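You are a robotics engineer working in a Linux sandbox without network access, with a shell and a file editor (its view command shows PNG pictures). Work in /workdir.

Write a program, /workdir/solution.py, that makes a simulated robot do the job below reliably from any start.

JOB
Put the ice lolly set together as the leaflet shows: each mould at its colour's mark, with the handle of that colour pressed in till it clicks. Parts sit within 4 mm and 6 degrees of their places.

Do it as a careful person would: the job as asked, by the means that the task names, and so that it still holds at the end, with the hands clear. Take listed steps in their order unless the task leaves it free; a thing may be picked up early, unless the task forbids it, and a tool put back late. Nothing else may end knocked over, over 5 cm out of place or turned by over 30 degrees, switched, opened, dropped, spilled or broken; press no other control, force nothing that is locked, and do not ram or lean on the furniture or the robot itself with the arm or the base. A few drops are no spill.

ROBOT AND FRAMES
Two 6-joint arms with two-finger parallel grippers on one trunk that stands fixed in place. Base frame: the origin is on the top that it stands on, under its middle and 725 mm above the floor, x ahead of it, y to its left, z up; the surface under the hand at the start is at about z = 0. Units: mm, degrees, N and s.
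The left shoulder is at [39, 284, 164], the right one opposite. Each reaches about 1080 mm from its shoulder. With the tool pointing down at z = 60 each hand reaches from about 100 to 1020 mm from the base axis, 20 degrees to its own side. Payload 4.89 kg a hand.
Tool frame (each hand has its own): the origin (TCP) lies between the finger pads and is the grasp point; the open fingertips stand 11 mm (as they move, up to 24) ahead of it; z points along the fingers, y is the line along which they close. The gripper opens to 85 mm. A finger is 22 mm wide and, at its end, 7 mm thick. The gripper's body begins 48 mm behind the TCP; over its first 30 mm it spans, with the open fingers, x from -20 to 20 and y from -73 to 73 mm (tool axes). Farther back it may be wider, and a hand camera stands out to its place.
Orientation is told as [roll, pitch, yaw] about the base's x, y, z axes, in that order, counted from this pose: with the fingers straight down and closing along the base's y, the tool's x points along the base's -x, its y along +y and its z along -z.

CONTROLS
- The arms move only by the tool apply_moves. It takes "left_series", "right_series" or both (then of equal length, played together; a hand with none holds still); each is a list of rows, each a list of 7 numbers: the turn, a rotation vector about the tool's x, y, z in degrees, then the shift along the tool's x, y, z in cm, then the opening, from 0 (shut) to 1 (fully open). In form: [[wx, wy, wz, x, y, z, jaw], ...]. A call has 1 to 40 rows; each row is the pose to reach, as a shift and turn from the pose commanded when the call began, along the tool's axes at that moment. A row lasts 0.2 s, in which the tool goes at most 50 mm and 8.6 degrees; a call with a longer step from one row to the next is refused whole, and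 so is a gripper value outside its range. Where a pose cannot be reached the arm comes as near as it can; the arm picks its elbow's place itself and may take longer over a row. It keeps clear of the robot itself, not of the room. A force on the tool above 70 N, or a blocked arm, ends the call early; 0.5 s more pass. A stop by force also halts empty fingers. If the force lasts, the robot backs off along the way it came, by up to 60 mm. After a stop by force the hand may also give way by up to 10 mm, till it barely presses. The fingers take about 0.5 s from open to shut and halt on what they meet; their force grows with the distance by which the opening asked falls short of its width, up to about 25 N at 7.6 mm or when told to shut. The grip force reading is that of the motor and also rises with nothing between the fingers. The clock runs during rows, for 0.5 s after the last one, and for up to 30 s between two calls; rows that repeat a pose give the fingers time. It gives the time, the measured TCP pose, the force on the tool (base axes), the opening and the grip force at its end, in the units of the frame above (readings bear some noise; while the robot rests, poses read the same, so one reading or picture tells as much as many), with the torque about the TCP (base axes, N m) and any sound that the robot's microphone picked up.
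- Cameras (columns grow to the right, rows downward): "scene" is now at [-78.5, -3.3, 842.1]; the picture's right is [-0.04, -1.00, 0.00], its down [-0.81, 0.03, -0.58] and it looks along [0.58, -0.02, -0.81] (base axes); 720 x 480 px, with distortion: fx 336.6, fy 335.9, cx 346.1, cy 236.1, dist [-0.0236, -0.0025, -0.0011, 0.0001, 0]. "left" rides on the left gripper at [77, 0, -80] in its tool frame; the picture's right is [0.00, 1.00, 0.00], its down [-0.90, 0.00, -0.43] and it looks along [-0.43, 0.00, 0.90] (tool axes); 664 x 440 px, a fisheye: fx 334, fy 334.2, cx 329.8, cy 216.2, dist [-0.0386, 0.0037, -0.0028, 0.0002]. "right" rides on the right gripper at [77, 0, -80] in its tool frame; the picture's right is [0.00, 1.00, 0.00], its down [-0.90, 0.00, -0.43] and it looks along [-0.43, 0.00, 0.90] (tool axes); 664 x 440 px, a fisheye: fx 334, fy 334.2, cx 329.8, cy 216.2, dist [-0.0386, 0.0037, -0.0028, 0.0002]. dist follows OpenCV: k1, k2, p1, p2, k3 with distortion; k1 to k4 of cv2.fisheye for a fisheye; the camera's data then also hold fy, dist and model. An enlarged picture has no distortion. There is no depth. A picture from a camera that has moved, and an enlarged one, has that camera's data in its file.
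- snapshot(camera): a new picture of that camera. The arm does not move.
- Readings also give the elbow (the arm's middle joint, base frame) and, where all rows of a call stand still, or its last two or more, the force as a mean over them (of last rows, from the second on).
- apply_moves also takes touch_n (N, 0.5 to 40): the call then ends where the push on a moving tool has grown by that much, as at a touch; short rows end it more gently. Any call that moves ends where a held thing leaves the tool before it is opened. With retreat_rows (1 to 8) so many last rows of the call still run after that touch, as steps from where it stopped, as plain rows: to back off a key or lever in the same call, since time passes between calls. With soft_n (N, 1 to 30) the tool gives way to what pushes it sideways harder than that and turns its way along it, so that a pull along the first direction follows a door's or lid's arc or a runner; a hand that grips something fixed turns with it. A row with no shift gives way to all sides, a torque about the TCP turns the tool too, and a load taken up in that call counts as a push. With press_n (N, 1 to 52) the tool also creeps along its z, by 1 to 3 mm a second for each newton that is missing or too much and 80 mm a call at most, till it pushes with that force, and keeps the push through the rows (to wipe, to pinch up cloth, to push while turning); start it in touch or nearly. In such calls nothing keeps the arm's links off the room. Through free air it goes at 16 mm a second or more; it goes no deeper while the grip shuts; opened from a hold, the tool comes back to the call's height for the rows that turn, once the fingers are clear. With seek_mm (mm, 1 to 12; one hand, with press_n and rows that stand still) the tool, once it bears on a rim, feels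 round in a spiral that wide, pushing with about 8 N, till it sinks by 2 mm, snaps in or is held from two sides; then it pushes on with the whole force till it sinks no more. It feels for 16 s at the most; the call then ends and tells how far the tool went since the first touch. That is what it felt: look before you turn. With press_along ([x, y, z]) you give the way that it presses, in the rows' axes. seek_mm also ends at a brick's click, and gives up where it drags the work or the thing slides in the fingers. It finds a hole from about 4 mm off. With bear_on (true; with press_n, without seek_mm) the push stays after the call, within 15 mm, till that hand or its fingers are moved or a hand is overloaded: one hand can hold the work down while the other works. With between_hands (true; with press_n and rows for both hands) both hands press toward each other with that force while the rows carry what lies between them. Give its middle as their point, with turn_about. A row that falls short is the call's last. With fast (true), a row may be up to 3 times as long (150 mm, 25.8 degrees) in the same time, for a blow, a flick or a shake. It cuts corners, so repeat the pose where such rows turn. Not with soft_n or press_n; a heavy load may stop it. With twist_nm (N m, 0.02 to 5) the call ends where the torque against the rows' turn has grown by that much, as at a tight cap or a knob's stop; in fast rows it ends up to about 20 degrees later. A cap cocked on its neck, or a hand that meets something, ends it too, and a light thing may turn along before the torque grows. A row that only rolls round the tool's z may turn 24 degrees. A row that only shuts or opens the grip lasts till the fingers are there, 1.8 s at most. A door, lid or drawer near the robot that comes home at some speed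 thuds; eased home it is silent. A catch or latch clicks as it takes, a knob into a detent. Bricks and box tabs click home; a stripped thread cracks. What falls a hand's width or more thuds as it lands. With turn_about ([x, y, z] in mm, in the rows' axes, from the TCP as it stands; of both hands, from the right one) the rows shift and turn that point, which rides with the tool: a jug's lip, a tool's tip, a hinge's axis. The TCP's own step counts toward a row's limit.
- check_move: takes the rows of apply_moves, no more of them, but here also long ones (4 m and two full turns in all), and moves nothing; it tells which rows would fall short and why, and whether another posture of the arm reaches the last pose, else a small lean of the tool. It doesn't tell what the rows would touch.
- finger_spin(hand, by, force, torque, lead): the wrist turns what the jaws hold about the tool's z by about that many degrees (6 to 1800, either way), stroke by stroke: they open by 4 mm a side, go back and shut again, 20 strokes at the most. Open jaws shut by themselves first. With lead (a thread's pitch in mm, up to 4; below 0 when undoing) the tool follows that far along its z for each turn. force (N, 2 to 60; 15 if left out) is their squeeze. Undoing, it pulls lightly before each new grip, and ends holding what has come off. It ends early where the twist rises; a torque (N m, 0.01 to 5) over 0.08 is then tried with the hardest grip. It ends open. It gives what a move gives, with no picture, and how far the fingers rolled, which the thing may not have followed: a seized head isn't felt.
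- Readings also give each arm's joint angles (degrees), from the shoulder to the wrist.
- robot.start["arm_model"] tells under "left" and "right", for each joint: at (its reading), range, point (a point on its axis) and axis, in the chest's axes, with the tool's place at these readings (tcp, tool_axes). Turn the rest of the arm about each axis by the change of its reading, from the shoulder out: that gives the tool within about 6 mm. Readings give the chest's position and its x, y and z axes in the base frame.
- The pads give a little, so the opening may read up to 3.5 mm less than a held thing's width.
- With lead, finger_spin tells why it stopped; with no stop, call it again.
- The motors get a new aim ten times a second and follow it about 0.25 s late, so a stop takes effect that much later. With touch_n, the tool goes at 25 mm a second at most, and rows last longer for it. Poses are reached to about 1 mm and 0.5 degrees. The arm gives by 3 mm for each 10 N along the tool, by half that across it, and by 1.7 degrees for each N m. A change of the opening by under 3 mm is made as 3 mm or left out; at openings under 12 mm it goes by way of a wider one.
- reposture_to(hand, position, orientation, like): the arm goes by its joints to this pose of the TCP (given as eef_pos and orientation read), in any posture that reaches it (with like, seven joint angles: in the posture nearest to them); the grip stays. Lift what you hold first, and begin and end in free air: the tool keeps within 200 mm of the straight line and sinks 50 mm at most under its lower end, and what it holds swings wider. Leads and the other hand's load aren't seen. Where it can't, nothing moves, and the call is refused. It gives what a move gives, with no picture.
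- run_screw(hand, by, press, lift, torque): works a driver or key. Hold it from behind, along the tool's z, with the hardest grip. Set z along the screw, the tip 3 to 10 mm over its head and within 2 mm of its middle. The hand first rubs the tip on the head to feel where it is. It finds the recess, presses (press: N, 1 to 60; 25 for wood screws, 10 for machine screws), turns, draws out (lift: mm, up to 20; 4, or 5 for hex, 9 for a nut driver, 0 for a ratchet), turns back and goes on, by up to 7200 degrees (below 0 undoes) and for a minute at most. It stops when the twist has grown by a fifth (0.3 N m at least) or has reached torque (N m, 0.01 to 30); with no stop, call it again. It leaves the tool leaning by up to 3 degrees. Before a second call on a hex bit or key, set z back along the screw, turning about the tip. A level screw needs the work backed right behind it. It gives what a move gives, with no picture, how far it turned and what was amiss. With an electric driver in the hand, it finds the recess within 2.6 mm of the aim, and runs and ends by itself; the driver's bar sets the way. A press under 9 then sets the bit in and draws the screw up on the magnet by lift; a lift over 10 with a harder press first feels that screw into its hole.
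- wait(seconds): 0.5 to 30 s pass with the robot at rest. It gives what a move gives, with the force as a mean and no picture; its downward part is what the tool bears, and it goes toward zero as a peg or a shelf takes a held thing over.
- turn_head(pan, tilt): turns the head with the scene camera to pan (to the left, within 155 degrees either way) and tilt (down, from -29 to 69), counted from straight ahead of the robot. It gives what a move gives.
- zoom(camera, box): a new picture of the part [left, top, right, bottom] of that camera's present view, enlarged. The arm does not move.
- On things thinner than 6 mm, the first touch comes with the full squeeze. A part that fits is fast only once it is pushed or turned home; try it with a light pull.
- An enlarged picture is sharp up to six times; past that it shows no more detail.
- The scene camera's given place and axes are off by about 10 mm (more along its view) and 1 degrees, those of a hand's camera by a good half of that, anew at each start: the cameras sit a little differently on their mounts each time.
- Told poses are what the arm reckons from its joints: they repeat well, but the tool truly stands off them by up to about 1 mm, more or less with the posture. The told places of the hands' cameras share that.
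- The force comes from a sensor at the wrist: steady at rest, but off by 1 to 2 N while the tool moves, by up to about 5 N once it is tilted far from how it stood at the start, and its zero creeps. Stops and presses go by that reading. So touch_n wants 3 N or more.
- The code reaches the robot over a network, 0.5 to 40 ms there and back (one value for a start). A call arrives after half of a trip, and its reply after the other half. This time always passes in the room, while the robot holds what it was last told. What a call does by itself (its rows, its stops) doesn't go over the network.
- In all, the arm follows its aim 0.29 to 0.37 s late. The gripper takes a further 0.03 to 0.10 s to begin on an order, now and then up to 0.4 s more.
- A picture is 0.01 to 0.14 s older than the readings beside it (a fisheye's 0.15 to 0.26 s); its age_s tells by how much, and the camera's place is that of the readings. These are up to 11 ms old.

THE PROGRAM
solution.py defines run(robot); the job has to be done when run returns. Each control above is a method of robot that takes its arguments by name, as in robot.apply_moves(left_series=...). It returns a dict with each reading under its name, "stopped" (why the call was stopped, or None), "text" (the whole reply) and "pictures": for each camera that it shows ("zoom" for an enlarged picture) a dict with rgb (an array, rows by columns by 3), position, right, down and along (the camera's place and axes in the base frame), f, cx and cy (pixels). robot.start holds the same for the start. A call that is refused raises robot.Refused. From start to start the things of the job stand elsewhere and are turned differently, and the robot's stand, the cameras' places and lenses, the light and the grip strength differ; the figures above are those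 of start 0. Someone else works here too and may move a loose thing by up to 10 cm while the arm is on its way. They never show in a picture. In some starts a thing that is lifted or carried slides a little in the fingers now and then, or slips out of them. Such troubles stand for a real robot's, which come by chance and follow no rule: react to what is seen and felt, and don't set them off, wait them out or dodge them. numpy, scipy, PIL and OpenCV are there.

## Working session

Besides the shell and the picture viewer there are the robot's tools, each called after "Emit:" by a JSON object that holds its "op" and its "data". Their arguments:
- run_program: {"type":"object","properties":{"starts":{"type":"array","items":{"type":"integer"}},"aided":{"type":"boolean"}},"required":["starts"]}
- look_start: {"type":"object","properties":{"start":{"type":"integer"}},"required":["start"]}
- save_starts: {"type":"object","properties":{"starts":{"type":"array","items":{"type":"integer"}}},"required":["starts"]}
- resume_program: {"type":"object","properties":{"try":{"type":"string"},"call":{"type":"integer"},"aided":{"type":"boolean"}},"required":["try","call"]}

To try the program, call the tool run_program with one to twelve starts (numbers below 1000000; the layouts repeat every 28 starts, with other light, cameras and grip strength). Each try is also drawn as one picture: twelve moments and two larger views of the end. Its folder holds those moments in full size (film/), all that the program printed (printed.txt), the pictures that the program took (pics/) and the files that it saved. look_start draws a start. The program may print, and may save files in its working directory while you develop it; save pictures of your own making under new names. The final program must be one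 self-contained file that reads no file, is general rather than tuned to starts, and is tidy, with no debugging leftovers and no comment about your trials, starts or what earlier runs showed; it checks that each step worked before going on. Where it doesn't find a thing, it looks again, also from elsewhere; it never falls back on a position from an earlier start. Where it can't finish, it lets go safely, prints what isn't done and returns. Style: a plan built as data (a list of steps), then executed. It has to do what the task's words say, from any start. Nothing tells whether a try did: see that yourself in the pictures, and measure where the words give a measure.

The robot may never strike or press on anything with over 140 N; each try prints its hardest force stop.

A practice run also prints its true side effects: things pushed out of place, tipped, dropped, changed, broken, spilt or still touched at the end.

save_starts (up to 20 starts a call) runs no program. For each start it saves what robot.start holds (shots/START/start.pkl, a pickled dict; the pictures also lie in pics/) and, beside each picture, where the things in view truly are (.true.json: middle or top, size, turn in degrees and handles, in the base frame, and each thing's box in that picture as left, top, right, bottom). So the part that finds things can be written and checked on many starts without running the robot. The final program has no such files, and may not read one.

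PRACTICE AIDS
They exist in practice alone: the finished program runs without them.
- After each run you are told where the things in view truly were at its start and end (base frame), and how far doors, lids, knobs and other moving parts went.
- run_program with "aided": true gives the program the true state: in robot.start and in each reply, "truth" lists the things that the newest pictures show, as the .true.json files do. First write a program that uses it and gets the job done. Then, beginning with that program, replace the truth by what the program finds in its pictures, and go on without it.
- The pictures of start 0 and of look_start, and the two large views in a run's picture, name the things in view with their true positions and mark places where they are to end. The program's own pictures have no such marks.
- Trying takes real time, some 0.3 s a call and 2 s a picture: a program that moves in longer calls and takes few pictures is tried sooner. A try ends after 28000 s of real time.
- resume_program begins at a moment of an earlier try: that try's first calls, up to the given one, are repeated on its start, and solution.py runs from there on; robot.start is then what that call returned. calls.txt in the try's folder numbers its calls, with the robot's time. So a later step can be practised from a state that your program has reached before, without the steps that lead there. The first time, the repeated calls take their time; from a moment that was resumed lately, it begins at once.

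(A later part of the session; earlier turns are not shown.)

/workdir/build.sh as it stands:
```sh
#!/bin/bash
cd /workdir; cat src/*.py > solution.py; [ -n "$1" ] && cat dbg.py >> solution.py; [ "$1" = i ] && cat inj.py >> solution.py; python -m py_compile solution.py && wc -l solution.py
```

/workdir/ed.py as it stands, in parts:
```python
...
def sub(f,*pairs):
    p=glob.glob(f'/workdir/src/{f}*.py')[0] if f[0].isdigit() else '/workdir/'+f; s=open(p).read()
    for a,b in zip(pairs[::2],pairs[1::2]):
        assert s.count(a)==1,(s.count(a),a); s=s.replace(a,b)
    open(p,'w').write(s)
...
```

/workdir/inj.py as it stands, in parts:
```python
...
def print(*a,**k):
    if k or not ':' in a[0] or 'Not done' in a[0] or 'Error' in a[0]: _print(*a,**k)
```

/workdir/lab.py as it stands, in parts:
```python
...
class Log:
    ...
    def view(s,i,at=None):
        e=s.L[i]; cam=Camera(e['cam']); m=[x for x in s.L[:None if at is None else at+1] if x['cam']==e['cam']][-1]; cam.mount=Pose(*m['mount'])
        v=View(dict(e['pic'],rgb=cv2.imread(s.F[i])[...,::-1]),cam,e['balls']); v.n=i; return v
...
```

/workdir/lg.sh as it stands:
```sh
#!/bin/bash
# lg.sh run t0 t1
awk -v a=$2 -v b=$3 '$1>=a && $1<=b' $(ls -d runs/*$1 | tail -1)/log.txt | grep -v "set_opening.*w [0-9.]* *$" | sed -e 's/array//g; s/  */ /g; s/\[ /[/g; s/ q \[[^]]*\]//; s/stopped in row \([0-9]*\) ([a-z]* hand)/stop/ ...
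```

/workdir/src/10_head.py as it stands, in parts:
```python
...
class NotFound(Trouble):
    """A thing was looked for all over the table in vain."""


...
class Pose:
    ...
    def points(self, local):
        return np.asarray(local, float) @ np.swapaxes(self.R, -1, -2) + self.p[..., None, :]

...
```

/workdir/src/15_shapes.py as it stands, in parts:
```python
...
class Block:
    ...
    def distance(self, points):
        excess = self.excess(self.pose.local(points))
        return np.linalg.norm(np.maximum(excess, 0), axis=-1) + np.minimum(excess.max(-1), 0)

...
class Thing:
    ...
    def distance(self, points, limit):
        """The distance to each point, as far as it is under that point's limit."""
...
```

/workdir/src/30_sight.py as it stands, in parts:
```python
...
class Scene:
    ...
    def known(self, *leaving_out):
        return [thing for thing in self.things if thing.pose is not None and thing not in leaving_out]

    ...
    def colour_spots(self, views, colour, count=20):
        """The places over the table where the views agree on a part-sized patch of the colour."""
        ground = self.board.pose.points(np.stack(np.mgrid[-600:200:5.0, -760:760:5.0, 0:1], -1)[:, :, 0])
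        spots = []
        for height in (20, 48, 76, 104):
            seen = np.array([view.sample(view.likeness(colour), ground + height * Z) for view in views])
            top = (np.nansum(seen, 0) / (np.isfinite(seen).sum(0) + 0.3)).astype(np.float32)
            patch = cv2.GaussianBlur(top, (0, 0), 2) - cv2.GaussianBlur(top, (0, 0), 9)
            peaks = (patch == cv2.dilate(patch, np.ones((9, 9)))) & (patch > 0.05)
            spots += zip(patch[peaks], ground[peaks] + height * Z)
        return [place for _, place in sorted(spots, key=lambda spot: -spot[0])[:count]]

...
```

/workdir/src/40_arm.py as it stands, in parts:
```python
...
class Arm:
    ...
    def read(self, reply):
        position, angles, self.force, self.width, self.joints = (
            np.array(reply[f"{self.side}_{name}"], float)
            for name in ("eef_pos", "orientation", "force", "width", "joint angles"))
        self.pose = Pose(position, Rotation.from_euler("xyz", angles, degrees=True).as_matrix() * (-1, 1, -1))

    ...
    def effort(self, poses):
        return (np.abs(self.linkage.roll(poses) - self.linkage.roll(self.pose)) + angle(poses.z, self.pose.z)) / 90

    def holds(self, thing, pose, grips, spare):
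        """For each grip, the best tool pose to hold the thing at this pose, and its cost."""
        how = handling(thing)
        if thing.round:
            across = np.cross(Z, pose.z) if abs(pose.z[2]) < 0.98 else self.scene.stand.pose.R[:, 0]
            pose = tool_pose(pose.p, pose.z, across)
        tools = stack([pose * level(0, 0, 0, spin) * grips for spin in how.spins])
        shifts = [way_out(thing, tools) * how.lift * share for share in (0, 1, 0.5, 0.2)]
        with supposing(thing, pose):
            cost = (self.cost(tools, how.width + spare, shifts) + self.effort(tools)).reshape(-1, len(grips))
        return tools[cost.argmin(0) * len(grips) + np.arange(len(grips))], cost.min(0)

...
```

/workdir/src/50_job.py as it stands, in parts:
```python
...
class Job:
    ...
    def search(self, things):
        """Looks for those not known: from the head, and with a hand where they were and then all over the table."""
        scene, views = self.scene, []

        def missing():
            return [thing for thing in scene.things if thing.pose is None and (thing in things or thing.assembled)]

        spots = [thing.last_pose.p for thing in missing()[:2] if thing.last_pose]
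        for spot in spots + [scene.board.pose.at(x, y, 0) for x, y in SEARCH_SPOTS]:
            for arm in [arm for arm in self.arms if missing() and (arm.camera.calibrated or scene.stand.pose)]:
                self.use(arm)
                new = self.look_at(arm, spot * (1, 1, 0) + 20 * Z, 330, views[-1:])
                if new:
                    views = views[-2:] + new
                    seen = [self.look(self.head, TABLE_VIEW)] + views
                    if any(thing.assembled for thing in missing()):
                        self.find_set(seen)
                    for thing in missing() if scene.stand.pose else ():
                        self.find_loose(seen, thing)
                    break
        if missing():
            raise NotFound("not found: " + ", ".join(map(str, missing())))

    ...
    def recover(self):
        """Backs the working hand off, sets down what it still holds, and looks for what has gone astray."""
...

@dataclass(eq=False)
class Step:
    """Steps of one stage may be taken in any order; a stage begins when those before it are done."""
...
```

Emit:
{"op": "run_program", "data": {"starts": [0,11,18,12,25,19], "aided": true}}

```text
start 0: the program ran to its end; ended at 717 s after 348 calls; force stops 0; side effects: none; picture: runs/029_start0/film.png
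truly, at the start (base frame, mm): lolly frame middle [390.0, 10.0, 30.0], turned 90.0 degrees; red lolly mould middle [514.0, -368.0, 48.0], turned -30.0 degrees; orange lolly mould middle [367.0, -383.0, 48.0], turned 2.0 degrees; yellow lolly mould middle [465.0, -210.0, 48.0], turned 90.0 degrees; green lolly mould middle [390.0, -210.0, 48.0], turned 90.0 degrees; blue lolly mould middle [390.0, -280.0, 48.0], turned 90.0 degrees; purple lolly mould middle [514.0, -302.0, 48.0], turned 13.0 degrees; red lolly handle middle [450.0, 185.0, 64.0], turned 90.0 degrees; orange lolly handle middle [610.0, 250.0, 64.0], turned 90.0 degrees; yellow lolly handle middle [530.0, 250.0, 64.0], turned 90.0 degrees; green lolly handle middle [610.0, 185.0, 64.0], turned 90.0 degrees; blue lolly handle middle [450.0, 250.0, 64.0], turned 90.0 degrees; purple lolly handle middle [530.0, 185.0, 64.0], turned 90.0 degrees; lolly board middle [500.0, -50.0, 33.0], turned 90.0 degrees; lolly stand middle [550.0, -35.0, 39.0], turned 90.0 degrees; lolly leaflet middle [183.0, -34.0, 133.0], turned 93.0 degrees
truly, at the end (base frame, mm): lolly frame middle [550.0, -35.0, 56.0], turned 90.0 degrees; red lolly mould middle [549.0, -164.0, 58.0], turned 59.0 degrees; orange lolly mould middle [550.0, -114.0, 58.0], turned 32.0 degrees; yellow lolly mould middle [549.0, -60.0, 58.0], turned 105.0 degrees; green lolly mould middle [550.0, -9.0, 58.0], turned 120.0 degrees; blue lolly mould middle [549.0, 44.0, 58.0], turned 120.0 degrees; purple lolly mould middle [549.0, 96.0, 58.0], turned -2.0 degrees; red lolly handle middle [549.0, -164.0, 86.0], turned 60.0 degrees; orange lolly handle middle [550.0, -114.0, 86.0], turned 62.0 degrees; yellow lolly handle middle [549.0, -60.0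, 86.0], turned 60.0 degrees; green lolly handle middle [550.0, -9.0, 86.0], turned 107.0 degrees; blue lolly handle middle [549.0, 44.0, 86.0], turned 75.0 degrees; purple lolly handle middle [549.0, 96.0, 86.0], turned 116.0 degrees
The lolly set is put together.

start 11: the program ran to its end; ended at 986 s after 461 calls; force stops 0; side effects: lolly handle green on the floor; picture: runs/029_start11/film.png
truly, at the start (base frame, mm): lolly frame middle [390.0, 10.0, 30.0], turned 90.0 degrees; red lolly mould middle [511.0, -377.0, 48.0], turned 4.0 degrees; orange lolly mould middle [389.0, -449.0, 36.0], turned 91.0 degrees; yellow lolly mould middle [465.0, -210.0, 48.0], turned 90.0 degrees; green lolly mould middle [390.0, -210.0, 48.0], turned 90.0 degrees; blue lolly mould middle [390.0, -280.0, 48.0], turned 90.0 degrees; purple lolly mould middle [465.0, -280.0, 48.0], turned 90.0 degrees; red lolly handle middle [450.0, 185.0, 64.0], turned 90.0 degrees; orange lolly handle middle [610.0, 250.0, 64.0], turned 90.0 degrees; yellow lolly handle middle [530.0, 250.0, 64.0], turned 90.0 degrees; green lolly handle middle [610.0, 185.0, 64.0], turned 90.0 degrees; blue lolly handle middle [450.0, 250.0, 64.0], turned 90.0 degrees; purple lolly handle middle [530.0, 185.0, 64.0], turned 90.0 degrees; lolly stand middle [550.0, -35.0, 39.0], turned 90.0 degrees; lolly board middle [500.0, -50.0, 33.0], turned 90.0 degrees; lolly leaflet middle [223.0, -108.0, 133.0], turned 86.0 degrees
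truly, at the end (base frame, mm): lolly frame middle [551.0, -34.0, 56.0], turned 90.0 degrees; red lolly mould middle [550.0, -164.0, 58.0], turned -11.0 degrees; orange lolly mould middle [550.0, -112.0, 58.0], turned 93.0 degrees; yellow lolly mould middle [551.0, -62.0, 58.0], turned 106.0 degrees; green lolly mould middle [551.0, -8.0, 58.0], turned 149.0 degrees; blue lolly mould middle [551.0, 44.0, 58.0], turned -19.0 degrees; purple lolly mould middle [552.0, 94.0, 58.0], turned -137.0 degrees; red lolly handle middle [550.0, -164.0, 86.0], turned 60.0 degrees; orange lolly handle middle [550.0, -112.0, 86.0], turned 60.0 degrees; yellow lolly handle middle [551.0, -62.0, 86.0], turned -116.0 degrees; green lolly handle middle [971.0, -157.0, -703.0], turned -137.0 degrees; blue lolly handle middle [551.0, 44.0, 86.0], turned 64.0 degrees; purple lolly handle middle [552.0, 94.0, 86.0], turned 75.0 degrees
Not done: green handle clicked in; look the set over

start 18: the program ran to its end; ended at 963 s after 445 calls; force stops 0; side effects: none; picture: runs/029_start18/film.png
truly, at the start (base frame, mm): lolly frame middle [269.0, -71.0, 30.0], turned 135.0 degrees; red lolly mould middle [663.0, -303.0, 36.0], turned -136.0 degrees; orange lolly mould middle [588.0, -345.0, 36.0], turned 161.0 degrees; yellow lolly mould middle [477.0, -173.0, 48.0], turned 135.0 degrees; green lolly mould middle [424.0, -226.0, 48.0], turned 135.0 degrees; blue lolly mould middle [490.0, -239.0, 48.0], turned -26.0 degrees; purple lolly mould middle [551.0, -190.0, 48.0], turned -140.0 degrees; red lolly handle middle [187.0, 95.0, 64.0], turned 135.0 degrees; orange lolly handle middle [255.0, 255.0, 64.0], turned 135.0 degrees; yellow lolly handle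 middle [198.0, 198.0, 64.0], turned 135.0 degrees; green lolly handle middle [301.0, 209.0, 64.0], turned 135.0 degrees; blue lolly handle middle [141.0, 141.0, 64.0], turned 135.0 degrees; purple lolly handle middle [244.0, 152.0, 64.0], turned 135.0 degrees; lolly leaflet middle [241.0, -267.0, 133.0], turned 137.0 degrees; lolly stand middle [414.0, 11.0, 39.0], turned 135.0 degrees; lolly board middle [389.0, -35.0, 33.0], turned 135.0 degrees
truly, at the end (base frame, mm): lolly frame middle [415.0, 10.0, 56.0], turned 135.0 degrees; red lolly mould middle [506.0, -82.0, 58.0], turned 14.0 degrees; orange lolly mould middle [471.0, -45.0, 58.0], turned -170.0 degrees; yellow lolly mould middle [434.0, -9.0, 58.0], turned 150.0 degrees; green lolly mould middle [397.0, 29.0, 58.0], turned 150.0 degrees; blue lolly mould middle [361.0, 65.0, 58.0], turned -12.0 degrees; purple lolly mould middle [322.0, 100.0, 58.0], turned -124.0 degrees; red lolly handle middle [506.0, -82.0, 86.0], turned 151.0 degrees; orange lolly handle middle [471.0, -45.0, 86.0], turned -34.0 degrees; yellow lolly handle middle [434.0, -9.0, 86.0], turned 120.0 degrees; green lolly handle middle [397.0, 29.0, 86.0], turned 179.0 degrees; blue lolly handle middle [361.0, 65.0, 86.0], turned 151.0 degrees; purple lolly handle middle [322.0, 100.0, 86.0], turned 135.0 degrees
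The lolly set is put together.

start 12: the program ran to its end; ended at 1668 s after 567 calls; force stops 0; side effects: lolly handle orange on the floor; picture: runs/029_start12/film.png
truly, at the start (base frame, mm): lolly frame middle [390.0, 10.0, 30.0], turned 90.0 degrees; red lolly mould middle [413.0, -428.0, 36.0], turned -119.0 degrees; orange lolly mould middle [390.0, -350.0, 48.0], turned 90.0 degrees; yellow lolly mould middle [465.0, -210.0, 48.0], turned 90.0 degrees; green lolly mould middle [390.0, -210.0, 48.0], turned 90.0 degrees; blue lolly mould middle [390.0, -280.0, 48.0], turned 90.0 degrees; purple lolly mould middle [484.0, -314.0, 48.0], turned -146.0 degrees; red lolly handle middle [450.0, 185.0, 64.0], turned 90.0 degrees; orange lolly handle middle [610.0, 250.0, 64.0], turned 90.0 degrees; yellow lolly handle middle [530.0, 250.0, 64.0], turned 90.0 degrees; green lolly handle middle [610.0, 185.0, 64.0], turned 90.0 degrees; blue lolly handle middle [450.0, 250.0, 64.0], turned 90.0 degrees; purple lolly handle middle [530.0, 185.0, 64.0], turned 90.0 degrees; lolly board middle [500.0, -50.0, 33.0], turned 90.0 degrees; lolly stand middle [550.0, -35.0, 39.0], turned 90.0 degrees
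truly, at the end (base frame, mm): lolly frame middle [551.0, -34.0, 56.0], turned 90.0 degrees; red lolly mould middle [552.0, -166.0, 58.0], turned -130.0 degrees; orange lolly mould middle [550.0, -112.0, 58.0], turned 124.0 degrees; yellow lolly mould middle [551.0, -60.0, 58.0], turned 104.0 degrees; green lolly mould middle [550.0, -8.0, 58.0], turned 143.0 degrees; blue lolly mould middle [549.0, 43.0, 58.0], turned 135.0 degrees; purple lolly mould middle [552.0, 96.0, 58.0], turned 142.0 degrees; red lolly handle middle [552.0, -166.0, 86.0], turned 60.0 degrees; orange lolly handle middle [472.0, -180.0, -705.0], turned -42.0 degrees; yellow lolly handle middle [551.0, -60.0, 86.0], turned 60.0 degrees; green lolly handle middle [550.0, -8.0, 86.0], turned -138.0 degrees; blue lolly handle middle [549.0, 43.0, 86.0], turned 75.0 degrees; purple lolly handle middle [552.0, 96.0, 86.0], turned 74.0 degrees
Not done: orange handle clicked in; look the set over

start 25: the program ran to its end; ended at 2145 s after 657 calls; force stops 0; side effects: lolly handle orange on the floor; lolly handle green on the floor; picture: runs/029_start25/film.png
truly, at the start (base frame, mm): lolly frame middle [390.0, -90.0, 30.0], turned 90.0 degrees; red lolly mould middle [512.0, -489.0, 48.0], turned 86.0 degrees; orange lolly mould middle [424.0, -525.0, 36.0], turned -32.0 degrees; yellow lolly mould middle [465.0, -310.0, 48.0], turned 90.0 degrees; green lolly mould middle [390.0, -310.0, 48.0], turned 90.0 degrees; blue lolly mould middle [390.0, -380.0, 48.0], turned 90.0 degrees; purple lolly mould middle [465.0, -380.0, 48.0], turned 90.0 degrees; red lolly handle middle [450.0, 85.0, 64.0], turned 90.0 degrees; orange lolly handle middle [610.0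, 150.0, 64.0], turned 90.0 degrees; yellow lolly handle middle [530.0, 150.0, 64.0], turned 90.0 degrees; green lolly handle middle [610.0, 85.0, 64.0], turned 90.0 degrees; blue lolly handle middle [450.0, 150.0, 64.0], turned 90.0 degrees; purple lolly handle middle [530.0, 85.0, 64.0], turned 90.0 degrees; lolly leaflet middle [192.0, -66.0, 133.0], turned 87.0 degrees; lolly stand middle [550.0, -135.0, 39.0], turned 90.0 degrees; lolly board middle [500.0, -150.0, 33.0], turned 90.0 degrees
truly, at the end (base frame, mm): lolly frame middle [549.0, -133.0, 56.0], turned 90.0 degrees; red lolly mould middle [549.0, -264.0, 58.0], turned 102.0 degrees; orange lolly mould middle [548.0, -221.0, 86.0], turned -167.0 degrees; yellow lolly mould middle [548.0, -158.0, 58.0], turned 105.0 degrees; green lolly mould middle [549.0, -107.0, 58.0], turned 120.0 degrees; blue lolly mould middle [550.0, -56.0, 58.0], turned 135.0 degrees; purple lolly mould middle [550.0, -3.0, 58.0], turned 135.0 degrees; red lolly handle middle [549.0, -265.0, 86.0], turned 75.0 degrees; orange lolly handle middle [1077.0, -239.0, -703.0], turned 78.0 degrees; yellow lolly handle middle [548.0, -158.0, 86.0], turned 64.0 degrees; green lolly handle middle [831.0, 221.0, -703.0], turned 159.0 degrees; blue lolly handle middle [550.0, -56.0, 86.0], turned 66.0 degrees; purple lolly handle middle [550.0, -3.0, 86.0], turned 64.0 degrees
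Not done: orange handle clicked in; green handle clicked in; look the set over

start 19: the program ran to its end; ended at 1520 s after 551 calls; force stops 0; side effects: lolly mould yellow on the floor; picture: runs/029_start19/film.png
truly, at the start (base frame, mm): lolly frame middle [269.0, -71.0, 30.0], turned 135.0 degrees; red lolly mould middle [624.0, -337.0, 36.0], turned 27.0 degrees; orange lolly mould middle [573.0, -389.0, 36.0], turned 16.0 degrees; yellow lolly mould middle [442.0, -153.0, 48.0], turned -39.0 degrees; green lolly mould middle [424.0, -226.0, 48.0], turned 135.0 degrees; blue lolly mould middle [474.0, -276.0, 48.0], turned 135.0 degrees; purple lolly mould middle [527.0, -223.0, 48.0], turned 135.0 degrees; red lolly handle middle [187.0, 95.0, 64.0], turned 135.0 degrees; orange lolly handle middle [255.0, 255.0, 64.0], turned 135.0 degrees; yellow lolly handle middle [198.0, 198.0, 64.0], turned 135.0 degrees; green lolly handle middle [301.0, 209.0, 64.0], turned 135.0 degrees; blue lolly handle middle [141.0, 141.0, 64.0], turned 135.0 degrees; purple lolly handle middle [244.0, 152.0, 64.0], turned 135.0 degrees; lolly leaflet middle [178.0, -268.0, 133.0], turned 127.0 degrees; lolly stand middle [414.0, 11.0, 39.0], turned 135.0 degrees; lolly board middle [389.0, -35.0, 33.0], turned 135.0 degrees
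truly, at the end (base frame, mm): lolly frame middle [414.0, 10.0, 56.0], turned 135.0 degrees; red lolly mould middle [507.0, -82.0, 58.0], turned 42.0 degrees; orange lolly mould middle [470.0, -46.0, 58.0], turned -102.0 degrees; yellow lolly mould middle [743.0, 343.0, -707.0], turned -50.0 degrees; green lolly mould middle [395.0, 28.0, 58.0], turned 150.0 degrees; blue lolly mould middle [360.0, 65.0, 58.0], turned 150.0 degrees; purple lolly mould middle [323.0, 102.0, 58.0], turned 150.0 degrees; red lolly handle middle [187.0, 95.0, 64.0], turned 135.0 degrees; orange lolly handle middle [255.0, 255.0, 64.0], turned 135.0 degrees; yellow lolly handle middle [198.0, 198.0, 64.0], turned 135.0 degrees; green lolly handle middle [301.0, 209.0, 64.0], turned 135.0 degrees; blue lolly handle middle [141.0, 141.0, 64.0], turned 135.0 degrees; purple lolly handle middle [244.0, 152.0, 64.0], turned 135.0 degrees
Not done: yellow mould to its mark; leaflet back from where the moulds needed it; red handle clicked in; orange handle clicked in; yellow handle clicked in; green handle clicked in; blue handle clicked in; purple handle clicked in; look the set over
```

```bash
cd /workdir && for d in runs/029_start*; do echo "== $d"; grep -E "INJECT|TROUBLE |in recover|MOVED" $d/log.txt | grep '!!' | grep -v "on purpose" | sed -e 's/\.0\([],]\)/\1/g; s/ lolly//' | uniq -f1 | cut -c1-100 | head -22; done
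```

```text
== runs/029_start0
 174 !! INJECT red mould [ 541.6 -208.8  150.8]
 219 !! TROUBLE the red mould cannot be reached by either hand
 723 !! INJECT green handle [560.6  22.8 181.6]
 856 !! INJECT purple handle [545.  117.4 179.6]
== runs/029_start11
 341 !! INJECT green mould [528.9 -35.5 151.6]
 453 !! INJECT blue mould [525.   -8.1 151.2]
 551 !! TROUBLE the purple mould slipped out of the fingers
 909 !! INJECT yellow handle [540.5  88.4 174.9]
1037 !! INJECT green handle [562.1  25.1 182.3]
1054 !! MOVED green handle [983, -157, -703] [971, -157, -703] 111
1080 !! TROUBLE the green handle cannot be reached by either hand
1141 !! INJECT blue handle [486.1 177.8 171.7]
1292 !! TROUBLE the green handle is not where it was
== runs/029_start12
 229 !! INJECT red mould [ 506.8 -248.8  147. ]
 337 !! TROUBLE the red mould cannot be reached by either hand
 380 !! INJECT orange mould [ 535.9 -130.5  153.2]
 490 !! TROUBLE the green mould slipped out of the fingers
 546 !! INJECT blue mould [483.8 -92.4 149.8]
 628 !! INJECT purple mould [ 495.4 -243.8  145.5]
1017 !! INJECT orange handle [554.9 -78.  184.3]
1366 !! TROUBLE the orange handle is not where it was
1476 !! INJECT green handle [561.8  25.9 181.6]
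1690 !! TROUBLE the orange handle is not where it was
2318 !! TROUBLE the orange handle cannot be reached by either hand
== runs/029_start18
 202 !! INJECT red mould [ 518.6 -100.1  150.9]
 637 !! INJECT orange handle [316.6 168.4 169.8]
 895 !! INJECT green handle [305.2 198.3 165.2]
1167 !! INJECT blue handle [262.5 100.5 175.4]
== runs/029_start19
 253 !! INJECT orange mould [ 519.3 -204.5  143.6]
 345 !! MOVED yellow mould [441, -154, 48] [502, -53, 216] 74
 372 !! MOVED yellow mould [502, -53, 216] [467, -44, 111] 90
 372 !! TROUBLE the orange mould does not sit in its place
 395 !! TROUBLE the yellow mould is not where it was
 470 !! INJECT yellow mould [462.7 -16.5 193.3]
 606 !! in recover the left arm did not arrive (None)
 786 !! TROUBLE the orange mould is not where it was
 948 !! in recover not found: yellow mould
1100 !! TROUBLE not found: yellow mould
1277 !! in recover not found: yellow mould
1430 !! TROUBLE not found: yellow mould
1594 !! in recover not found: yellow mould
1737 !! TROUBLE not found: yellow mould
1902 !! in recover not found: yellow mould
2041 !! TROUBLE not found: yellow mould
2211 !! in recover not found: yellow mould
== runs/029_start25
 643 !! INJECT orange handle [572.6 -73.2 177.2]
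 941 !! in recover not found: orange handle
1243 !! TROUBLE not found: orange handle
1569 !! in recover not found: orange handle
1602 !! INJECT yellow handle [543.1 -42.  176.9]
1913 !! in recover not found: orange handle
2054 !! TROUBLE the yellow handle does not sit in its place
2160 !! INJECT green handle [565.  -62.5 180. ]
2200 !! TROUBLE the green handle is not where it was
2246 !! MOVED blue handle [450, 150, 64] [536, -79, 170] 12
2295 !! INJECT purple handle [536.4  50.6 172. ]
2360 !! TROUBLE the orange handle is not where it was
2418 !! MOVED orange mould [550, -213, 58] [581, -216, 175] 17
2418 !! TROUBLE the orange mould is not where it was
2459 !! TROUBLE the green handle is not where it was
2671 !! in recover not found: green handle
2807 !! TROUBLE the green handle is not where it was
2826 !! TROUBLE the orange handle is not where it was
2893 !! TROUBLE the orange handle cannot be reached by either hand
2922 !! TROUBLE the green handle is not where it was
```

```bash
cd /workdir && ./lg.sh 029_start19 253 400 150 | grep -v find_ends | head -60
```

```text
 253 l _ [518.3 -205.1 172.7] d [0.6 0.2 0.1] tilt 30 F [1.1 0.2 -0.7] w 35.3 
 253 !! INJECT orange mould [519.3 -204.5 143.6]
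 257 l _ [469.9 -44.6 183. ] d [0.1 0.2 0.3] tilt 30 F [1.2 -0.1 -0.8] w 45.8 
 257 !! lose __init__ orange mould: err [-103.2 344.8 118.1] tilt 0.2/0
 257 !! TROUBLE the orange mould dropped on purpose
 257 !! lose recover stand: err [0. 0.] tilt 0.0/0 yaw 0.00
 259 l travel [417.1 5.8 262.3] d [-0.3 -0.4 0.9] tilt 0 F [-0.1 0.4 0.4] w 45.8 
 261 !! lose find_set stand: None true ([414.0, 11.0, 39.0], 0)
 261 !! lose find_set frame: err [0.7 -0.5 -0. ] tilt 0.0/0 yaw 0.01
 261 !! lose find_set red mould: err [-0.1 0.1 -0. ] tilt 0.0/0
 262 # find_set [19, 18] True 0.81 set: [414.2 11.1 0. ] true None
 262 # find_loose [19, 18] False orange mould: None true ([503.0, -158.0, 38.0], 74)
 265 # find_part [19, 18] True 0.88 orange mould: err [1.2 -1.1 -2. ] tilt 74.7/74
 265 # mouth 0.00 orange mould: err [1.2 -1.1 -2. ] tilt 74.7/74
 272 l travel [518. -183. 180.7] d [-0.2 -0.8 -0.1] tilt 0 F [0.2 0.1 0.2] w 45.8 
 273 # follow_part [21] True 0.88 orange mould: err [0.5 0.2 1.5] tilt 73.3/74
 277 l travel [503.5 -123.8 154.8] d [-0.3 0.3 0.2] tilt 0 F [0.6 -0.1 -0.1] w 45.8 
 281 l travel [562. -130.7 141. ] d [0. -0.8 -0.4] tilt 40 F [-0.5 1.7 1.3] w 45.8 
 282 # mouth 0.09 orange mould: err [0.8 0.1 0.4] tilt 73.8/74
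 283 == choose orange mould left 31>45 cost 23 [470. -44.6 58. ]
 287 l travel [469.3 -153.7 135.2] d [-0.4 0.9 0.6] tilt 32 F [0.8 -0.4 -0.2] w 45.8 
 290 # follow_part [24] True 0.97 orange mould: err [8.3 -0.3 -3.3] tilt 70.7/74
 293 l travel [494.3 -187.8 150. ] d [-0. -0.2 0.2] tilt 0 F [0. -0.2 0.1] w 84.7 
 297 l travel [506.3 -186.2 151.5] d [0.3 0.4 -0.7] tilt 20 F [-0.3 0.6 1.1] w 84.7 
 298 # mouth 0.00 orange mould: err [0.8 0.3 -0.3] tilt 74.4/74
 300 l travel [587.8 -84.3 140.2] d [-0. -0.6 0.9] tilt 18 F [0.2 0.4 0.2] w 84.7 
 301 l travel [549.9 -106.9 79.5] d [0. -0.3 -0.5] tilt 40 F [1.3 1. 0.1] w 84.7 
 308 l travel [620.8 14.6 143.5] d [0.6 0.2 1.1] tilt 20 F [0.7 0.3 -0.4] w 84.7 
 310 l travel [437.4 -118.1 147.9] d [-0.2 -1. -0.7] tilt 0 F [0.5 0.2 -0.1] w 84.7 
 311 # mouth 0.00 orange mould: err [0.8 0.3 -0.3] tilt 74.4/74
 320 l travel [469. -153.3 147.2] d [0.1 0.9 -0.3] tilt 32 F [1. -0.3 0. ] w 54.9 
 321 l travel [469. -153.3 105.4] d [0.2 -0.6 -0.2] tilt 32 F [0.9 -0.4 0.2] w 54.9 
 323 l lower [469. -153.3 57.4] d [-0.1 0.1 0.3] tilt 32 F [0.9 -0.4 0.1] w 54.9 {'touch_n': 6} 
 332 l pick_up [468.8 -153.7 155.8] d [-0.1 1.4 -2.6] tilt 32 F [1. -0.4 -0.6] w 36.4 
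 343 l travel [485.1 -44.6 192.9] d [-0.3 -1. 0.4] tilt 45 F [0.8 -0.6 -0.4] w 36.4 
 345 !! MOVED yellow lolly mould [441.0, -154.0, 48.0] [502.0, -53.0, 216.0] 74
 345 # check_grasp [29] True 0.91 orange mould: err [0.9 -0.4 0.8] tilt 0.3/1
 345 grasp orange mould true slide [0.7 0.4 -0. ] 1 seen [0. 0. 0.] 0.0
 347 l travel [458.6 -44.7 188.8] d [0.2 0.3 0. ] tilt 45 F [1.1 -0.8 0. ] w 36.4 
 350 l drive_home [458.6 -44.7 147.8] d [-0.9 0.4 -0.5] tilt 45 F [0.6 -0.8 0.3] w 36.4 
 352 l drive_home [458.6 -44.7 147.8] d [0.3 0.2 0.5] tilt 45 F [0.5 -0.2 0.3] w 36.0 
 361 l lower [458.6 -44.7 95.8] d [-0.7 -0. 1.9] tilt 46 F [0.2 -1.2 5.6] w 36.0 {'touch_n': 8.0} 
 364 l ease_off [457.9 -44.7 99.6] d [0.1 -0.1 -1.9] tilt 46 F [0.8 -0.8 3.5] w 36.0 {'touch_n': 40} 
 371 l release [458.1 -44.9 192.8] d [-0.1 0. 1. ] tilt 45 F [0.9 -0.7 0.1] w 46.9 
 372 !! MOVED yellow lolly mould [502.0, -53.0, 216.0] [467.0, -44.0, 111.0] 90
 372 # seat [30] False 0.23 orange mould: err [0.5 -0.7 -0. ] tilt 0.0/0
 372 # mouth -0.16 orange mould: err [0.5 -0.7 -0. ] tilt 0.0/0
 372 !! lose __init__ orange mould: err [0.5 -0.7 -0. ] tilt 180.0/0
 372 !! TROUBLE the orange mould does not sit in its place
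 372 !! lose recover stand: err [0.2 0.1] tilt 0.0/0 yaw -0.04
 374 l travel [420.3 11.1 262.3] d [-0.7 0.3 -0.4] tilt 0 F [0.3 0.4 -0.1] w 46.9 
 376 !! lose find_set stand: None true ([414.0, 11.0, 39.0], 0)
 376 !! lose find_set frame: err [0.4 -0.5 -0. ] tilt 0.0/0 yaw 0.01
 376 !! lose find_set red mould: err [-0. 1.1 -0. ] tilt 0.0/0
 376 # find_set [32, 31] True 0.78 set: [413.7 11.1 0. ] true None
 376 # find_loose [32, 31] False orange mould: None true ([470.0, -44.0, 58.0], 0)
 381 # find_part [32, 31] False orange mould: None true ([470.0, -44.0, 58.0], 0)
 387 l travel [467.5 -39.4 262.3] d [0.7 -0.1 0.1] tilt 0 F [-0.1 0.4 -0.6] w 46.9 
 389 # find_loose [34, 31, 33] False orange mould: None true ([470.0, -44.0, 58.0], 0)
 390 # find_part [34, 31, 33] True 0.83 orange mould: err [-690.6 131.5 -8.6] tilt 7.2/0
```

```bash
cd /workdir && for f in runs/*/log.txt; do grep -A14 "\['TROUBLE the .* slipped" $f | grep -E "\['TROUBLE|find_loose.*None|identify.*None" | sed -e 's/  */ /g; s/ d \[.*TROUBLE//; s/slipped out.*//; s/#.*None true//' | tr '\n' ' ' | cut -c1-260 | sed "s|^|$(dirname $f | cut -c6-) |"; done | grep -v '^$' | head -40; grep -h "GRASP" runs/02[2-9]*/log.txt | grep -v frame | sed -e 's/  */ /g' | cut -c1-120 | head -30
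```

```text
016_start3  190 l pick_up [ 480.7 -168.7 173.1] the yellow mould  
017_start8  303 r pick_up [ 389.9 -280.2 172.9] the blue mould  
018_start15  354 l travel [563.9 21.8 183. ] the blue mould   358  ([493.0, -98.0, 48.0], 0) 
019_start15  343 l pick_up [ 390.9 -209.9 173. ] the green mould   356  ([391.0, -210.0, 48.0], 0)  372 l travel [557.3 -33.1 183. ] the green mould   377  ([453.0, -142.0, 48.0], 0) 
020_start3  187 l pick_up [ 390.1 -349.9 172.7] the orange mould   196  ([390.0, -350.0, 48.0], 0) 
021_start18  335 l pick_up [318.9 -70.2 135.1] the orange mould   342  ([300.0, -50.0, 30.0], 90)  509 l travel [334.5 83.1 183. ] the purple mould   515  ([638.0, -211.0, 30.0], 90) 
023_start1009  469 l pick_up [ 423.9 -226.4 173.2] the green mould   475  None 
024_start16823  417 r pick_up [ 373.3 -548.1 161. ] the orange mould   427  None  520 r pick_up [ 464.9 -310.7 173.1] the yellow mould   527  None 
024_start28002  307 l pick_up [ 465. -209.7 173.2] the yellow mould   316  None 
027_start20  589 l pick_up [430.5 10.7 173.6] the green mould  
027_start3  254 l travel [429.9 11.9 127. ] the orange mould   291 l pick_up [459.3 -24.8 172.6] the orange mould   298  ([458.0, -25.0, 48.0], 0) 
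029_start11  551 l travel [563.4 74.1 183. ] the purple mould  
029_start12  490 l travel [550.8 16.8 183. ] the green mould   495  ([423.0, -163.0, 48.0], 0) 
 366 GRASP purple mould true slide [-0.8 0.1 -2.4] 7 seen [-2.8 -0. -0. ] 4.5
 630 GRASP yellow handle true slide seen [ 0.3 -1.1 0. ] 1.8
 708 GRASP blue handle true slide seen [-0.5 -1. -0.4] 1.8
 671 GRASP yellow handle true slide seen [ 1. -0.8 0.8] 2.1
 555 GRASP green handle true slide seen [-0.4 1.1 -0.2] 1.8
 401 GRASP orange mould true slide seen [-0.5 -0. -5.9] 0.9
 724 GRASP orange handle true slide seen [-1.1 0.4 0.8] 2.2
 803 GRASP green handle true slide seen [-0.9 0.7 0.6] 2.0
 343 GRASP yellow mould true slide seen [-0.5 -0. -4.8] 0.8
 373 GRASP red mould true slide seen [-0.2 -0. 2.8] 2.5
 602 GRASP yellow mould true slide seen [5.1 0. 7.3] 13.4
 687 GRASP yellow mould true slide seen [1.1 0. 1.2] 2.5
 989 GRASP orange handle true slide seen [-0.8 0.8 -1.7] 1.8
1095 GRASP green handle true slide seen [-0.3 -1.1 0.3] 1.8
 754 GRASP green handle true slide seen [-0.7 -0.9 -1.3] 1.8
 857 GRASP purple handle true slide seen [-0.4 -1. -0. ] 1.8
 657 GRASP yellow handle true slide seen [ 0.7 -0.9 0.2] 1.8
 717 GRASP green handle true slide seen [-1.3 -6.8 13.2] 10.9
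 712 GRASP yellow handle true slide [ 0.2 -1. -0.5] 1 seen [-0.7 -1.7 -0.2] 2.8
 928 GRASP yellow handle true slide [-1.1 0.7 0.3] 2 seen [-0.6 0.9 -0.3] 1.8
 319 GRASP orange mould true slide [ 3.7 -0.1 3.4] 0 seen [3.9 0. 3.1] 0.9
 564 GRASP purple mould true slide [ 2.3 0.1 12.5] 1 seen [ 2.9 0. 11.4] 0.2
 955 GRASP purple handle true slide [-0.3 -0.3 0.1] 1 seen [ 0.1 -1.3 -0.3] 2.0
 908 GRASP purple handle true slide [-0.2 -1.3 0. ] 2 seen [-0.3 -1.1 -0.1] 1.8
 868 GRASP green handle true slide [-0.9 0.4 -0.6] 2 seen [-0.4 1.2 -1. ] 2.0
 605 GRASP orange handle true slide [-0.2 1.6 0.2] 2 seen [-0.4 1.2 -0.9] 1.9
1551 GRASP green handle true slide [ 0.3 -1.5 -0.5] 1 seen [-0.9 -0.6 0.5] 1.9
2247 GRASP blue handle true slide [ 0.1 -7.9 16.3] 12 seen [-0.3 -7.4 15.6] 11.8
2418 GRASP orange handle true slide [-250.9 -21.3 987.3] 111 seen [0. 0. 0.] 0.0
```

```bash
cd /workdir && cp -r src src_029 && python - <<'E'
from ed import *
sub('40','''            cost = (self.cost(tools, how.width + spare, shifts) + self.effort(tools)).reshape(-1, len(grips))
''','''            cost = self.cost(tools, how.width + spare, shifts) + self.effort(tools)
        cost = np.where(self.catches_others(thing, tools), np.inf, cost).reshape(-1, len(grips))
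''','''    def holds(self''','''    def catches_others(self, thing, tools):
        """For each tool pose, whether something besides this thing reaches in between the fingers."""
        throat = tools.points(np.outer((-40, -25, -10), Z)).reshape(-1, 3)
        free = np.full(len(throat), 10.0)
        for other in self.scene.known(thing):
            free = other.distance(throat, free)
        return free.reshape(len(tools), -1).min(1) < 8

    def holds(self''')
sub('30','''        """The places over the table where the views agree on a part-sized patch of the colour."""
''','''        """The places over the table, in sight of a hand, where the views agree on a part-sized patch of the colour."""
''','''        spots = []
        for height in (20, 48, 76, 104):''','''        spots, from_hand = [], [view.camera.name != "scene" for view in views]
        for height in (20, 48, 76, 104):''',
'''            peaks = (patch == cv2.dilate(patch, np.ones((9, 9)))) & (patch > 0.05)
''','''            peaks = (patch == cv2.dilate(patch, np.ones((9, 9)))) & (patch > 0.05) & np.isfinite(seen[from_hand]).any(0)
''')
sub('10','''    """A thing was looked for all over the table in vain."""
''','''    """Things were looked for all over the table in vain."""

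    def __init__(self, things):
        super().__init__("not found: " + ", ".join(map(str, things)))
        for thing in things:
            if not thing.assembled:
                thing.last_pose = None
''')
sub('50','''raise NotFound("not found: " + ", ".join(map(str, missing())))''','raise NotFound(missing())')
s=open('src/50_job.py').read()
a=s.index('@dataclass(eq=False)\nclass Step')
open('src/50_job.py','w').write(s[:a]+'''# ---------------------------------------------------------------- the plan

FIND, FRAME, MOULDS, HANDLES, INSPECT, TIDY, WITHDRAW = range(7)
MOST_TRIES = 6


@dataclass(eq=False)
class Step:
    """Stages come in their order, the steps of one stage in any; a step is left out if one that it needs failed."""
    stage: int
    title: str
    action: callable
    needs: tuple = ()
    tries: int = 0


def make_plan(job):
    scene = job.scene
    find = Step(FIND, "find the parts and read the marks", job.survey)
    frame = Step(FRAME, "frame onto the stand's pins", partial(job.fit, scene.frame), (find,))
    moulds = [Step(MOULDS, f"{mould} to its mark", partial(job.fit, mould), (frame,))
              for mould in scene.moulds.values()]
    handles = [Step(HANDLES, f"{handle} clicked in", partial(job.fit, handle), (its_mould,))
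               for handle, its_mould in zip(scene.handles.values(), moulds)]
    return [find,
            frame,
            *moulds,
            Step(HANDLES, "leaflet back from where the moulds needed it", job.restore_leaflet),
            *handles,
            Step(INSPECT, "look the set over", job.inspect, tuple(handles)),
            Step(TIDY, "leaflet back in its place", job.restore_leaflet),
            Step(WITHDRAW, "hands clear", job.withdraw)]


def run(robot):
    job = Job(robot)
    todo, undone = make_plan(job), []
    while todo:
        step = min(todo, key=lambda step: (step.stage, step.tries // 2))
        if step.tries >= MOST_TRIES or any(need in undone for need in step.needs):
            undone.append(step)
            todo.remove(step)
            continue
        try:
            step.action()
            todo.remove(step)
        except (Trouble, robot.Refused) as trouble:
            print(f"{step.title}: {trouble}")
            step.tries += 2 if isinstance(trouble, NotFound) else 1
            with suppress(Trouble, robot.Refused):
                job.recover()
    if undone:
        print("Not done:", "; ".join(step.title for step in undone))
    else:
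        print("The lolly set is put together.")
''')
E
./build.sh && python lint.py; cat t4.py; ./lg.sh 029_start19 560 610 170 | tail -8;  ./lg.sh 029_start0 178 290 150 | grep -v -E "find_ends|lose|travel" | head -24
```

```text
1760 solution.py
unused def run
exec(open('lab.py').read())
def f(x): return f'{x.arm.side[0].upper()}{angle(x.pick.z,-Z):.0f}>{angle(x.put.z,-Z):.0f}/{x.cost:.0f}' if x else 'XXX'
for s in map(int,sys.argv[1:]):
  for flip in (1,-1):
    sc=true_scene(s,flip); L,R=fake_arms(s,sc); t0=time.time()
    if flip<0 and all(t.pose.z[2]>.5 for t in sc.parts): continue
    c,r,_=R.balls(stack([R.pose]),85); o=f'{s}/{flip} gap {(sc.leaflet.distance(c[0],r+99)-r).min():.0f}'
    for a in (R,L): a.park()
    for t,g in [(sc.frame,level(0,0,56,0))]+[(sc.moulds[c],level(0,y,58,0)) for c,y in zip(COLOURS,SLOTS)]+[(sc.handles[c],level(0,y,86,0)) for c,y in zip(COLOURS,SLOTS)]:
        g=sc.stand.pose*g; x=best_transfer([L,R],t,g)
        if not x or x.cost>14 or x.arm is R or angle(x.pick.z,-Z)>1: o+=f" {t.colour[0]}{t.kind[0]}{'_' if t.pose.z[2]<.5 else ''}:"+f(x)
        if not x:
            z=best_clearing(sc,[L,R],[(t,g)]); y=not z and best_relay(sc,[L,R],t,g); o+=f'(relay {f(y)} clear {f(z)}'
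            if z:
                with supposing(sc.leaflet,z.goal): w=best_transfer([L,R],t,g)
                o+=f' by {sc.leaflet.pose.local(z.goal.p)[1]:.0f} then {f(w)}'; sc.leaflet.pose=z.goal
            o+=')'
        t.pose=g
    print(o,f'{time.time()-t0:.0f}s',flush=True)
 588 l travel [331.5 4.2 262.4] d [0.7 -0.5 0. ] tilt 20 F [0.7 0.4 -0.4] w 44.1 
 590 l travel [708.7 -279.9 202.5] d [-0.1 0.5 0.2] tilt 40 F [1. 0.6 0.5] w 44.1 
 593 # find_loose [67, 62, 64, 66] False yellow mould: None true ([743.0, 343.0, -707.0], 90)
 595 # find_part [67, 62, 64, 66] False yellow mould: None true ([743.0, 343.0, -707.0], 90)
 602 l travel [281.3 -80.2 259.1] d [0.4 0.6 0.9] tilt 27 F [0.7 -0.5 -0.2] w 44.1 
 606 l travel [-50.6 394.2 249.5] d [31.8 -42.1 -0.2] tilt 21 F [0.3 -0.6 0.2] w 44.1 ['TROUBLE the left arm did not arrive (None)']
 606 !! in recover the left arm did not arrive (None)
 608 == choose green mould left 0>0 cost 2 [397. 28.9 58. ]
 178 l _ [546.7 -162.1 189.1] d [0.8 -0.1 0.3] tilt 30 F [0.5 -0.6 -0.9] w 45.2 
 178 !! TROUBLE the red mould dropped on purpose
 182 # find_set [14, 13] True 0.87 set: [550.2 -34.4 0. ] true None
 182 # find_loose [14, 13] False red mould: None true ([517.0, -261.0, 34.0], 81)
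 185 # find_part [14, 13] True 0.87 red mould: err [0.1 -2.3 -3. ] tilt 83.7/81
 185 # comes_to_rest [14, 13] True 0.85 red mould: err [0.2 -3.5 -4.6] tilt 90.0/81
 185 # mouth 0.00 red mould: err [0.2 -3.5 -4.6] tilt 90.0/81
 194 # follow_part [16] True 0.93 red mould: err [0.5 0.1 1.3] tilt 79.8/81
 202 # mouth 0.17 red mould: err [0.4 0.1 0.4] tilt 80.4/81
 219 !! TROUBLE the red mould cannot be reached by either hand
 231 l lower [506.6 -244.6 180. ] d [-0.1 -0.1 -0.2] tilt 20 F [0.1 0.3 -1.4] w 45.2 {'touch_n': 25} 
 236 # find_set [20, 19] True 0.89 set: [550.7 -35. 0. ] true None
 237 # find_loose [20, 19] True 0.88 red mould: err [0.1 -0.2 0.4] tilt 80.4/81
 237 # mouth 0.00 red mould: err [0.1 -0.2 0.4] tilt 80.4/81
 238 == choose orange mould left 0>0 cost 2 [550.5 -112.9 58. ]
 245 # follow_part [22] True 0.91 orange mould: err [0. -0.2 1.3] tilt 0.3/0
 245 # comes_to_rest [22] True 0.84 orange mould: err [0.4 0. 0. ] tilt 0.0/0
 245 # mouth 0.31 orange mould: err [0.4 0. 0. ] tilt 0.0/0
 250 l lower [367.4 -383. 77. ] d [0.2 -0.1 0. ] tilt 0 F [-0.3 0.2 -0.2] w 55.2 {'touch_n': 6} 
 258 l pick_up [367.6 -383.2 173.4] d [0. 0. -0.5] tilt 0 F [-0.3 0.2 -1.7] w 35.2 
 266 # check_grasp [23] True 0.90 orange mould: err [0.6 0.3 0.9] tilt 0.5/0
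 266 grasp orange mould true slide [0.2 0.4 -0.1] 0 seen [0. 0. 0.] 0.0
 266 # seat [23] True 0.93 stand: err [0.4 -0.4] tilt 0.0/0 yaw -0.06
 270 l drive_home [551.3 -112.5 137.4] d [0.1 0.3 0.6] tilt 0 F [0.5 0.5 -0.8] w 35.2 
```

```bash
cd /workdir && (python t4.py $(seq 0 2 27) > o1.txt 2>&1 & python t4.py $(seq 1 2 27) > o2.txt 2>&1; wait); cat o1.txt o2.txt | sort -n | cut -c1-200
```

```text
0/1 gap 24 rm:L30>30/12 pm:L15>15/8 9s
1/-1 gap 4 rm_:L30>60/28 om:L15>15/6 4s
1/1 gap 4 rm_:XXX(relay L30>30/63 clear XXX) om:L15>15/6 18s
2/1 gap 2 rm:L30>30/13 om:L15>15/7 6s
3/1 gap 21 rm:L15>15/7 pm:R0>0/9 3s
4/1 gap 81 rm:R0>0/4 om:L30>30/10 pm:R0>0/4 3s
5/1 gap 43 rm:L15>15/6 om:L30>30/9 5s
6/1 gap 66 rm:XXX(relay XXX clear L31>31/17 by 120 then R0>0/4) om:R0>0/5 ym:R0>0/5 bm:R0>0/5 pm:R0>0/4 rh:R0>0/9 18s
7/1 gap 3 rm:L15>15/6 om:L30>30/9 4s
8/-1 gap 61 rm_:XXX(relay XXX clear L36>36/26 by 120 then R60>30/17) oh:L15>15/9 29s
8/1 gap 61 rm_:XXX(relay XXX clear L36>36/48 by 120 then R0>90/39) oh:L15>15/9 22s
9/-1 gap 14 rm_:XXX(relay XXX clear L31>31/23 by 90 then R60>30/17) om:R0>0/5 pm:R0>0/4 oh:L15>15/10 gh:L15>15/8 20s
9/1 gap 14 rm_:XXX(relay XXX clear L31>31/32 by 60 then R30>60/26) om:R0>0/5 pm:R0>0/4 oh:L15>15/9 gh:L15>15/7 15s
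10/1 gap -3 rm:R45>45/24 om:XXX(relay XXX clear L41>41/14 by 150 then R0>0/4) pm:R0>0/4 28s
11/1 gap 41 rm:L15>15/7 om:L15>15/7 6s
12/1 gap 9 rm:L30>30/11 pm:R0>0/4 4s
13/1 gap 41 rm:L45>45/12 om:L45>45/17 bm:L15>15/7 pm:L15>15/7 11s
14/-1 gap 13 rm_:XXX(relay XXX clear L31>31/25 by 120 then R60>30/18) om:R0>0/5 ym:R0>0/5 gm:R0>0/5 bm:R0>0/4 pm:R0>0/4 rh:R0>0/9 oh:R30>30/16 yh:R15>15/11 gh:R15>15/11 bh:R0>0/9 ph:R0>0/9 48s
14/1 gap 13 rm_:XXX(relay XXX clear L31>31/45 by 120 then R0>90/37) om:R0>0/5 ym:R0>0/5 gm:R0>0/5 bm:R0>0/4 pm:R0>0/4 rh:R0>0/9 oh:R30>30/16 yh:R15>15/11 gh:R15>15/11 bh:R0>0/9 ph:R0>0/9 35s
15/-1 gap 56 rm_:XXX(relay XXX clear L48>48/37 by -60 then L30>60/25) 25s
15/1 gap 56 rm_:XXX(relay XXX clear L36>36/27 by 120 then R60>30/17) gh:L15>15/9 37s
16/1 gap 43 rm:L30>30/13 om:L15>15/7 pm:R0>0/6 10s
17/-1 gap -3 rm:L15>15/6 om_:XXX(relay L30>30/57 clear XXX) 35s
17/1 gap -3 rm:L15>15/6 om_:XXX(relay L30>60/27 clear XXX) 31s
18/1 gap 6 rm:L15>15/7 om:L15>15/6 7s
19/1 gap -1 rm:L15>15/8 om:L30>30/9 8s
20/1 gap 31 rm:L15>15/7 om:L15>15/7 8s
21/1 gap 6 rm:L45>45/16 om:L45>45/13 bm:L15>15/6 pm:L15>15/7 8s
22/-1 gap 1 rm:L30>30/9 om_:L30>60/29 6s
22/1 gap 1 rm:L30>30/9 om_:XXX(relay XXX clear L36>36/23 by 60 then R60>30/19) 26s
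23/-1 gap 21 rm_:XXX(relay XXX clear L31>31/24 by 90 then R60>30/18) om:R0>0/5 ym:R0>0/5 gm:R0>0/5 bm:R0>0/4 pm:R0>0/4 rh:R0>0/9 oh:R0>0/9 yh:R0>0/9 gh:R0>0/9 bh:R0>0/8 ph:R0>0/9 28s
23/1 gap 21 rm_:XXX(relay XXX clear L31>31/36 by 60 then R30>60/30) om:R0>0/5 ym:R0>0/5 bm:R0>0/4 pm:R0>0/4 rh:R0>0/9 oh:R0>0/11 gh:R0>0/9 18s
24/1 gap -9 om:L15>15/6 5s
25/1 gap 34 rm:XXX(relay XXX clear L36>36/11 by 90 then R0>0/4) om:R0>0/5 pm:R0>0/4 21s
26/-1 gap 29 rm:XXX(relay XXX clear L36>36/13 by 150 then R0>0/4) om_:R60>30/18 pm:R0>0/5 18s
26/1 gap 29 rm:XXX(relay XXX clear L36>36/13 by 150 then R0>0/4) om_:L30>60/27 pm:R0>0/5 23s
27/1 gap 2 rm:L15>15/10 3s
```

```bash
cd /workdir && ./build.sh && python lint.py; grep -nE "INJECT|pickle|open\(|truth|debug" solution.py; awk 'length>120' solution.py | wc -l; python -c "
import numpy as np
r=np.random.default_rng(5)
for ls in ((1,8,9,10,14,15,17,22,23,26),(0,2,3,4,5,6,7,11,12),(13,16,18,19,20,21,24,25,27)): print([int(r.integers(1500,35000))*28+l for l in ls])"
```

```text
1760 solution.py
unused def run
0
[671189, 797084, 63233, 799858, 481782, 525379, 633153, 310094, 960815, 92594]
[302680, 401578, 577755, 425128, 164925, 84454, 42959, 87735, 181592]
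[979229, 221132, 653930, 745743, 261988, 306733, 449984, 288929, 955807]
```

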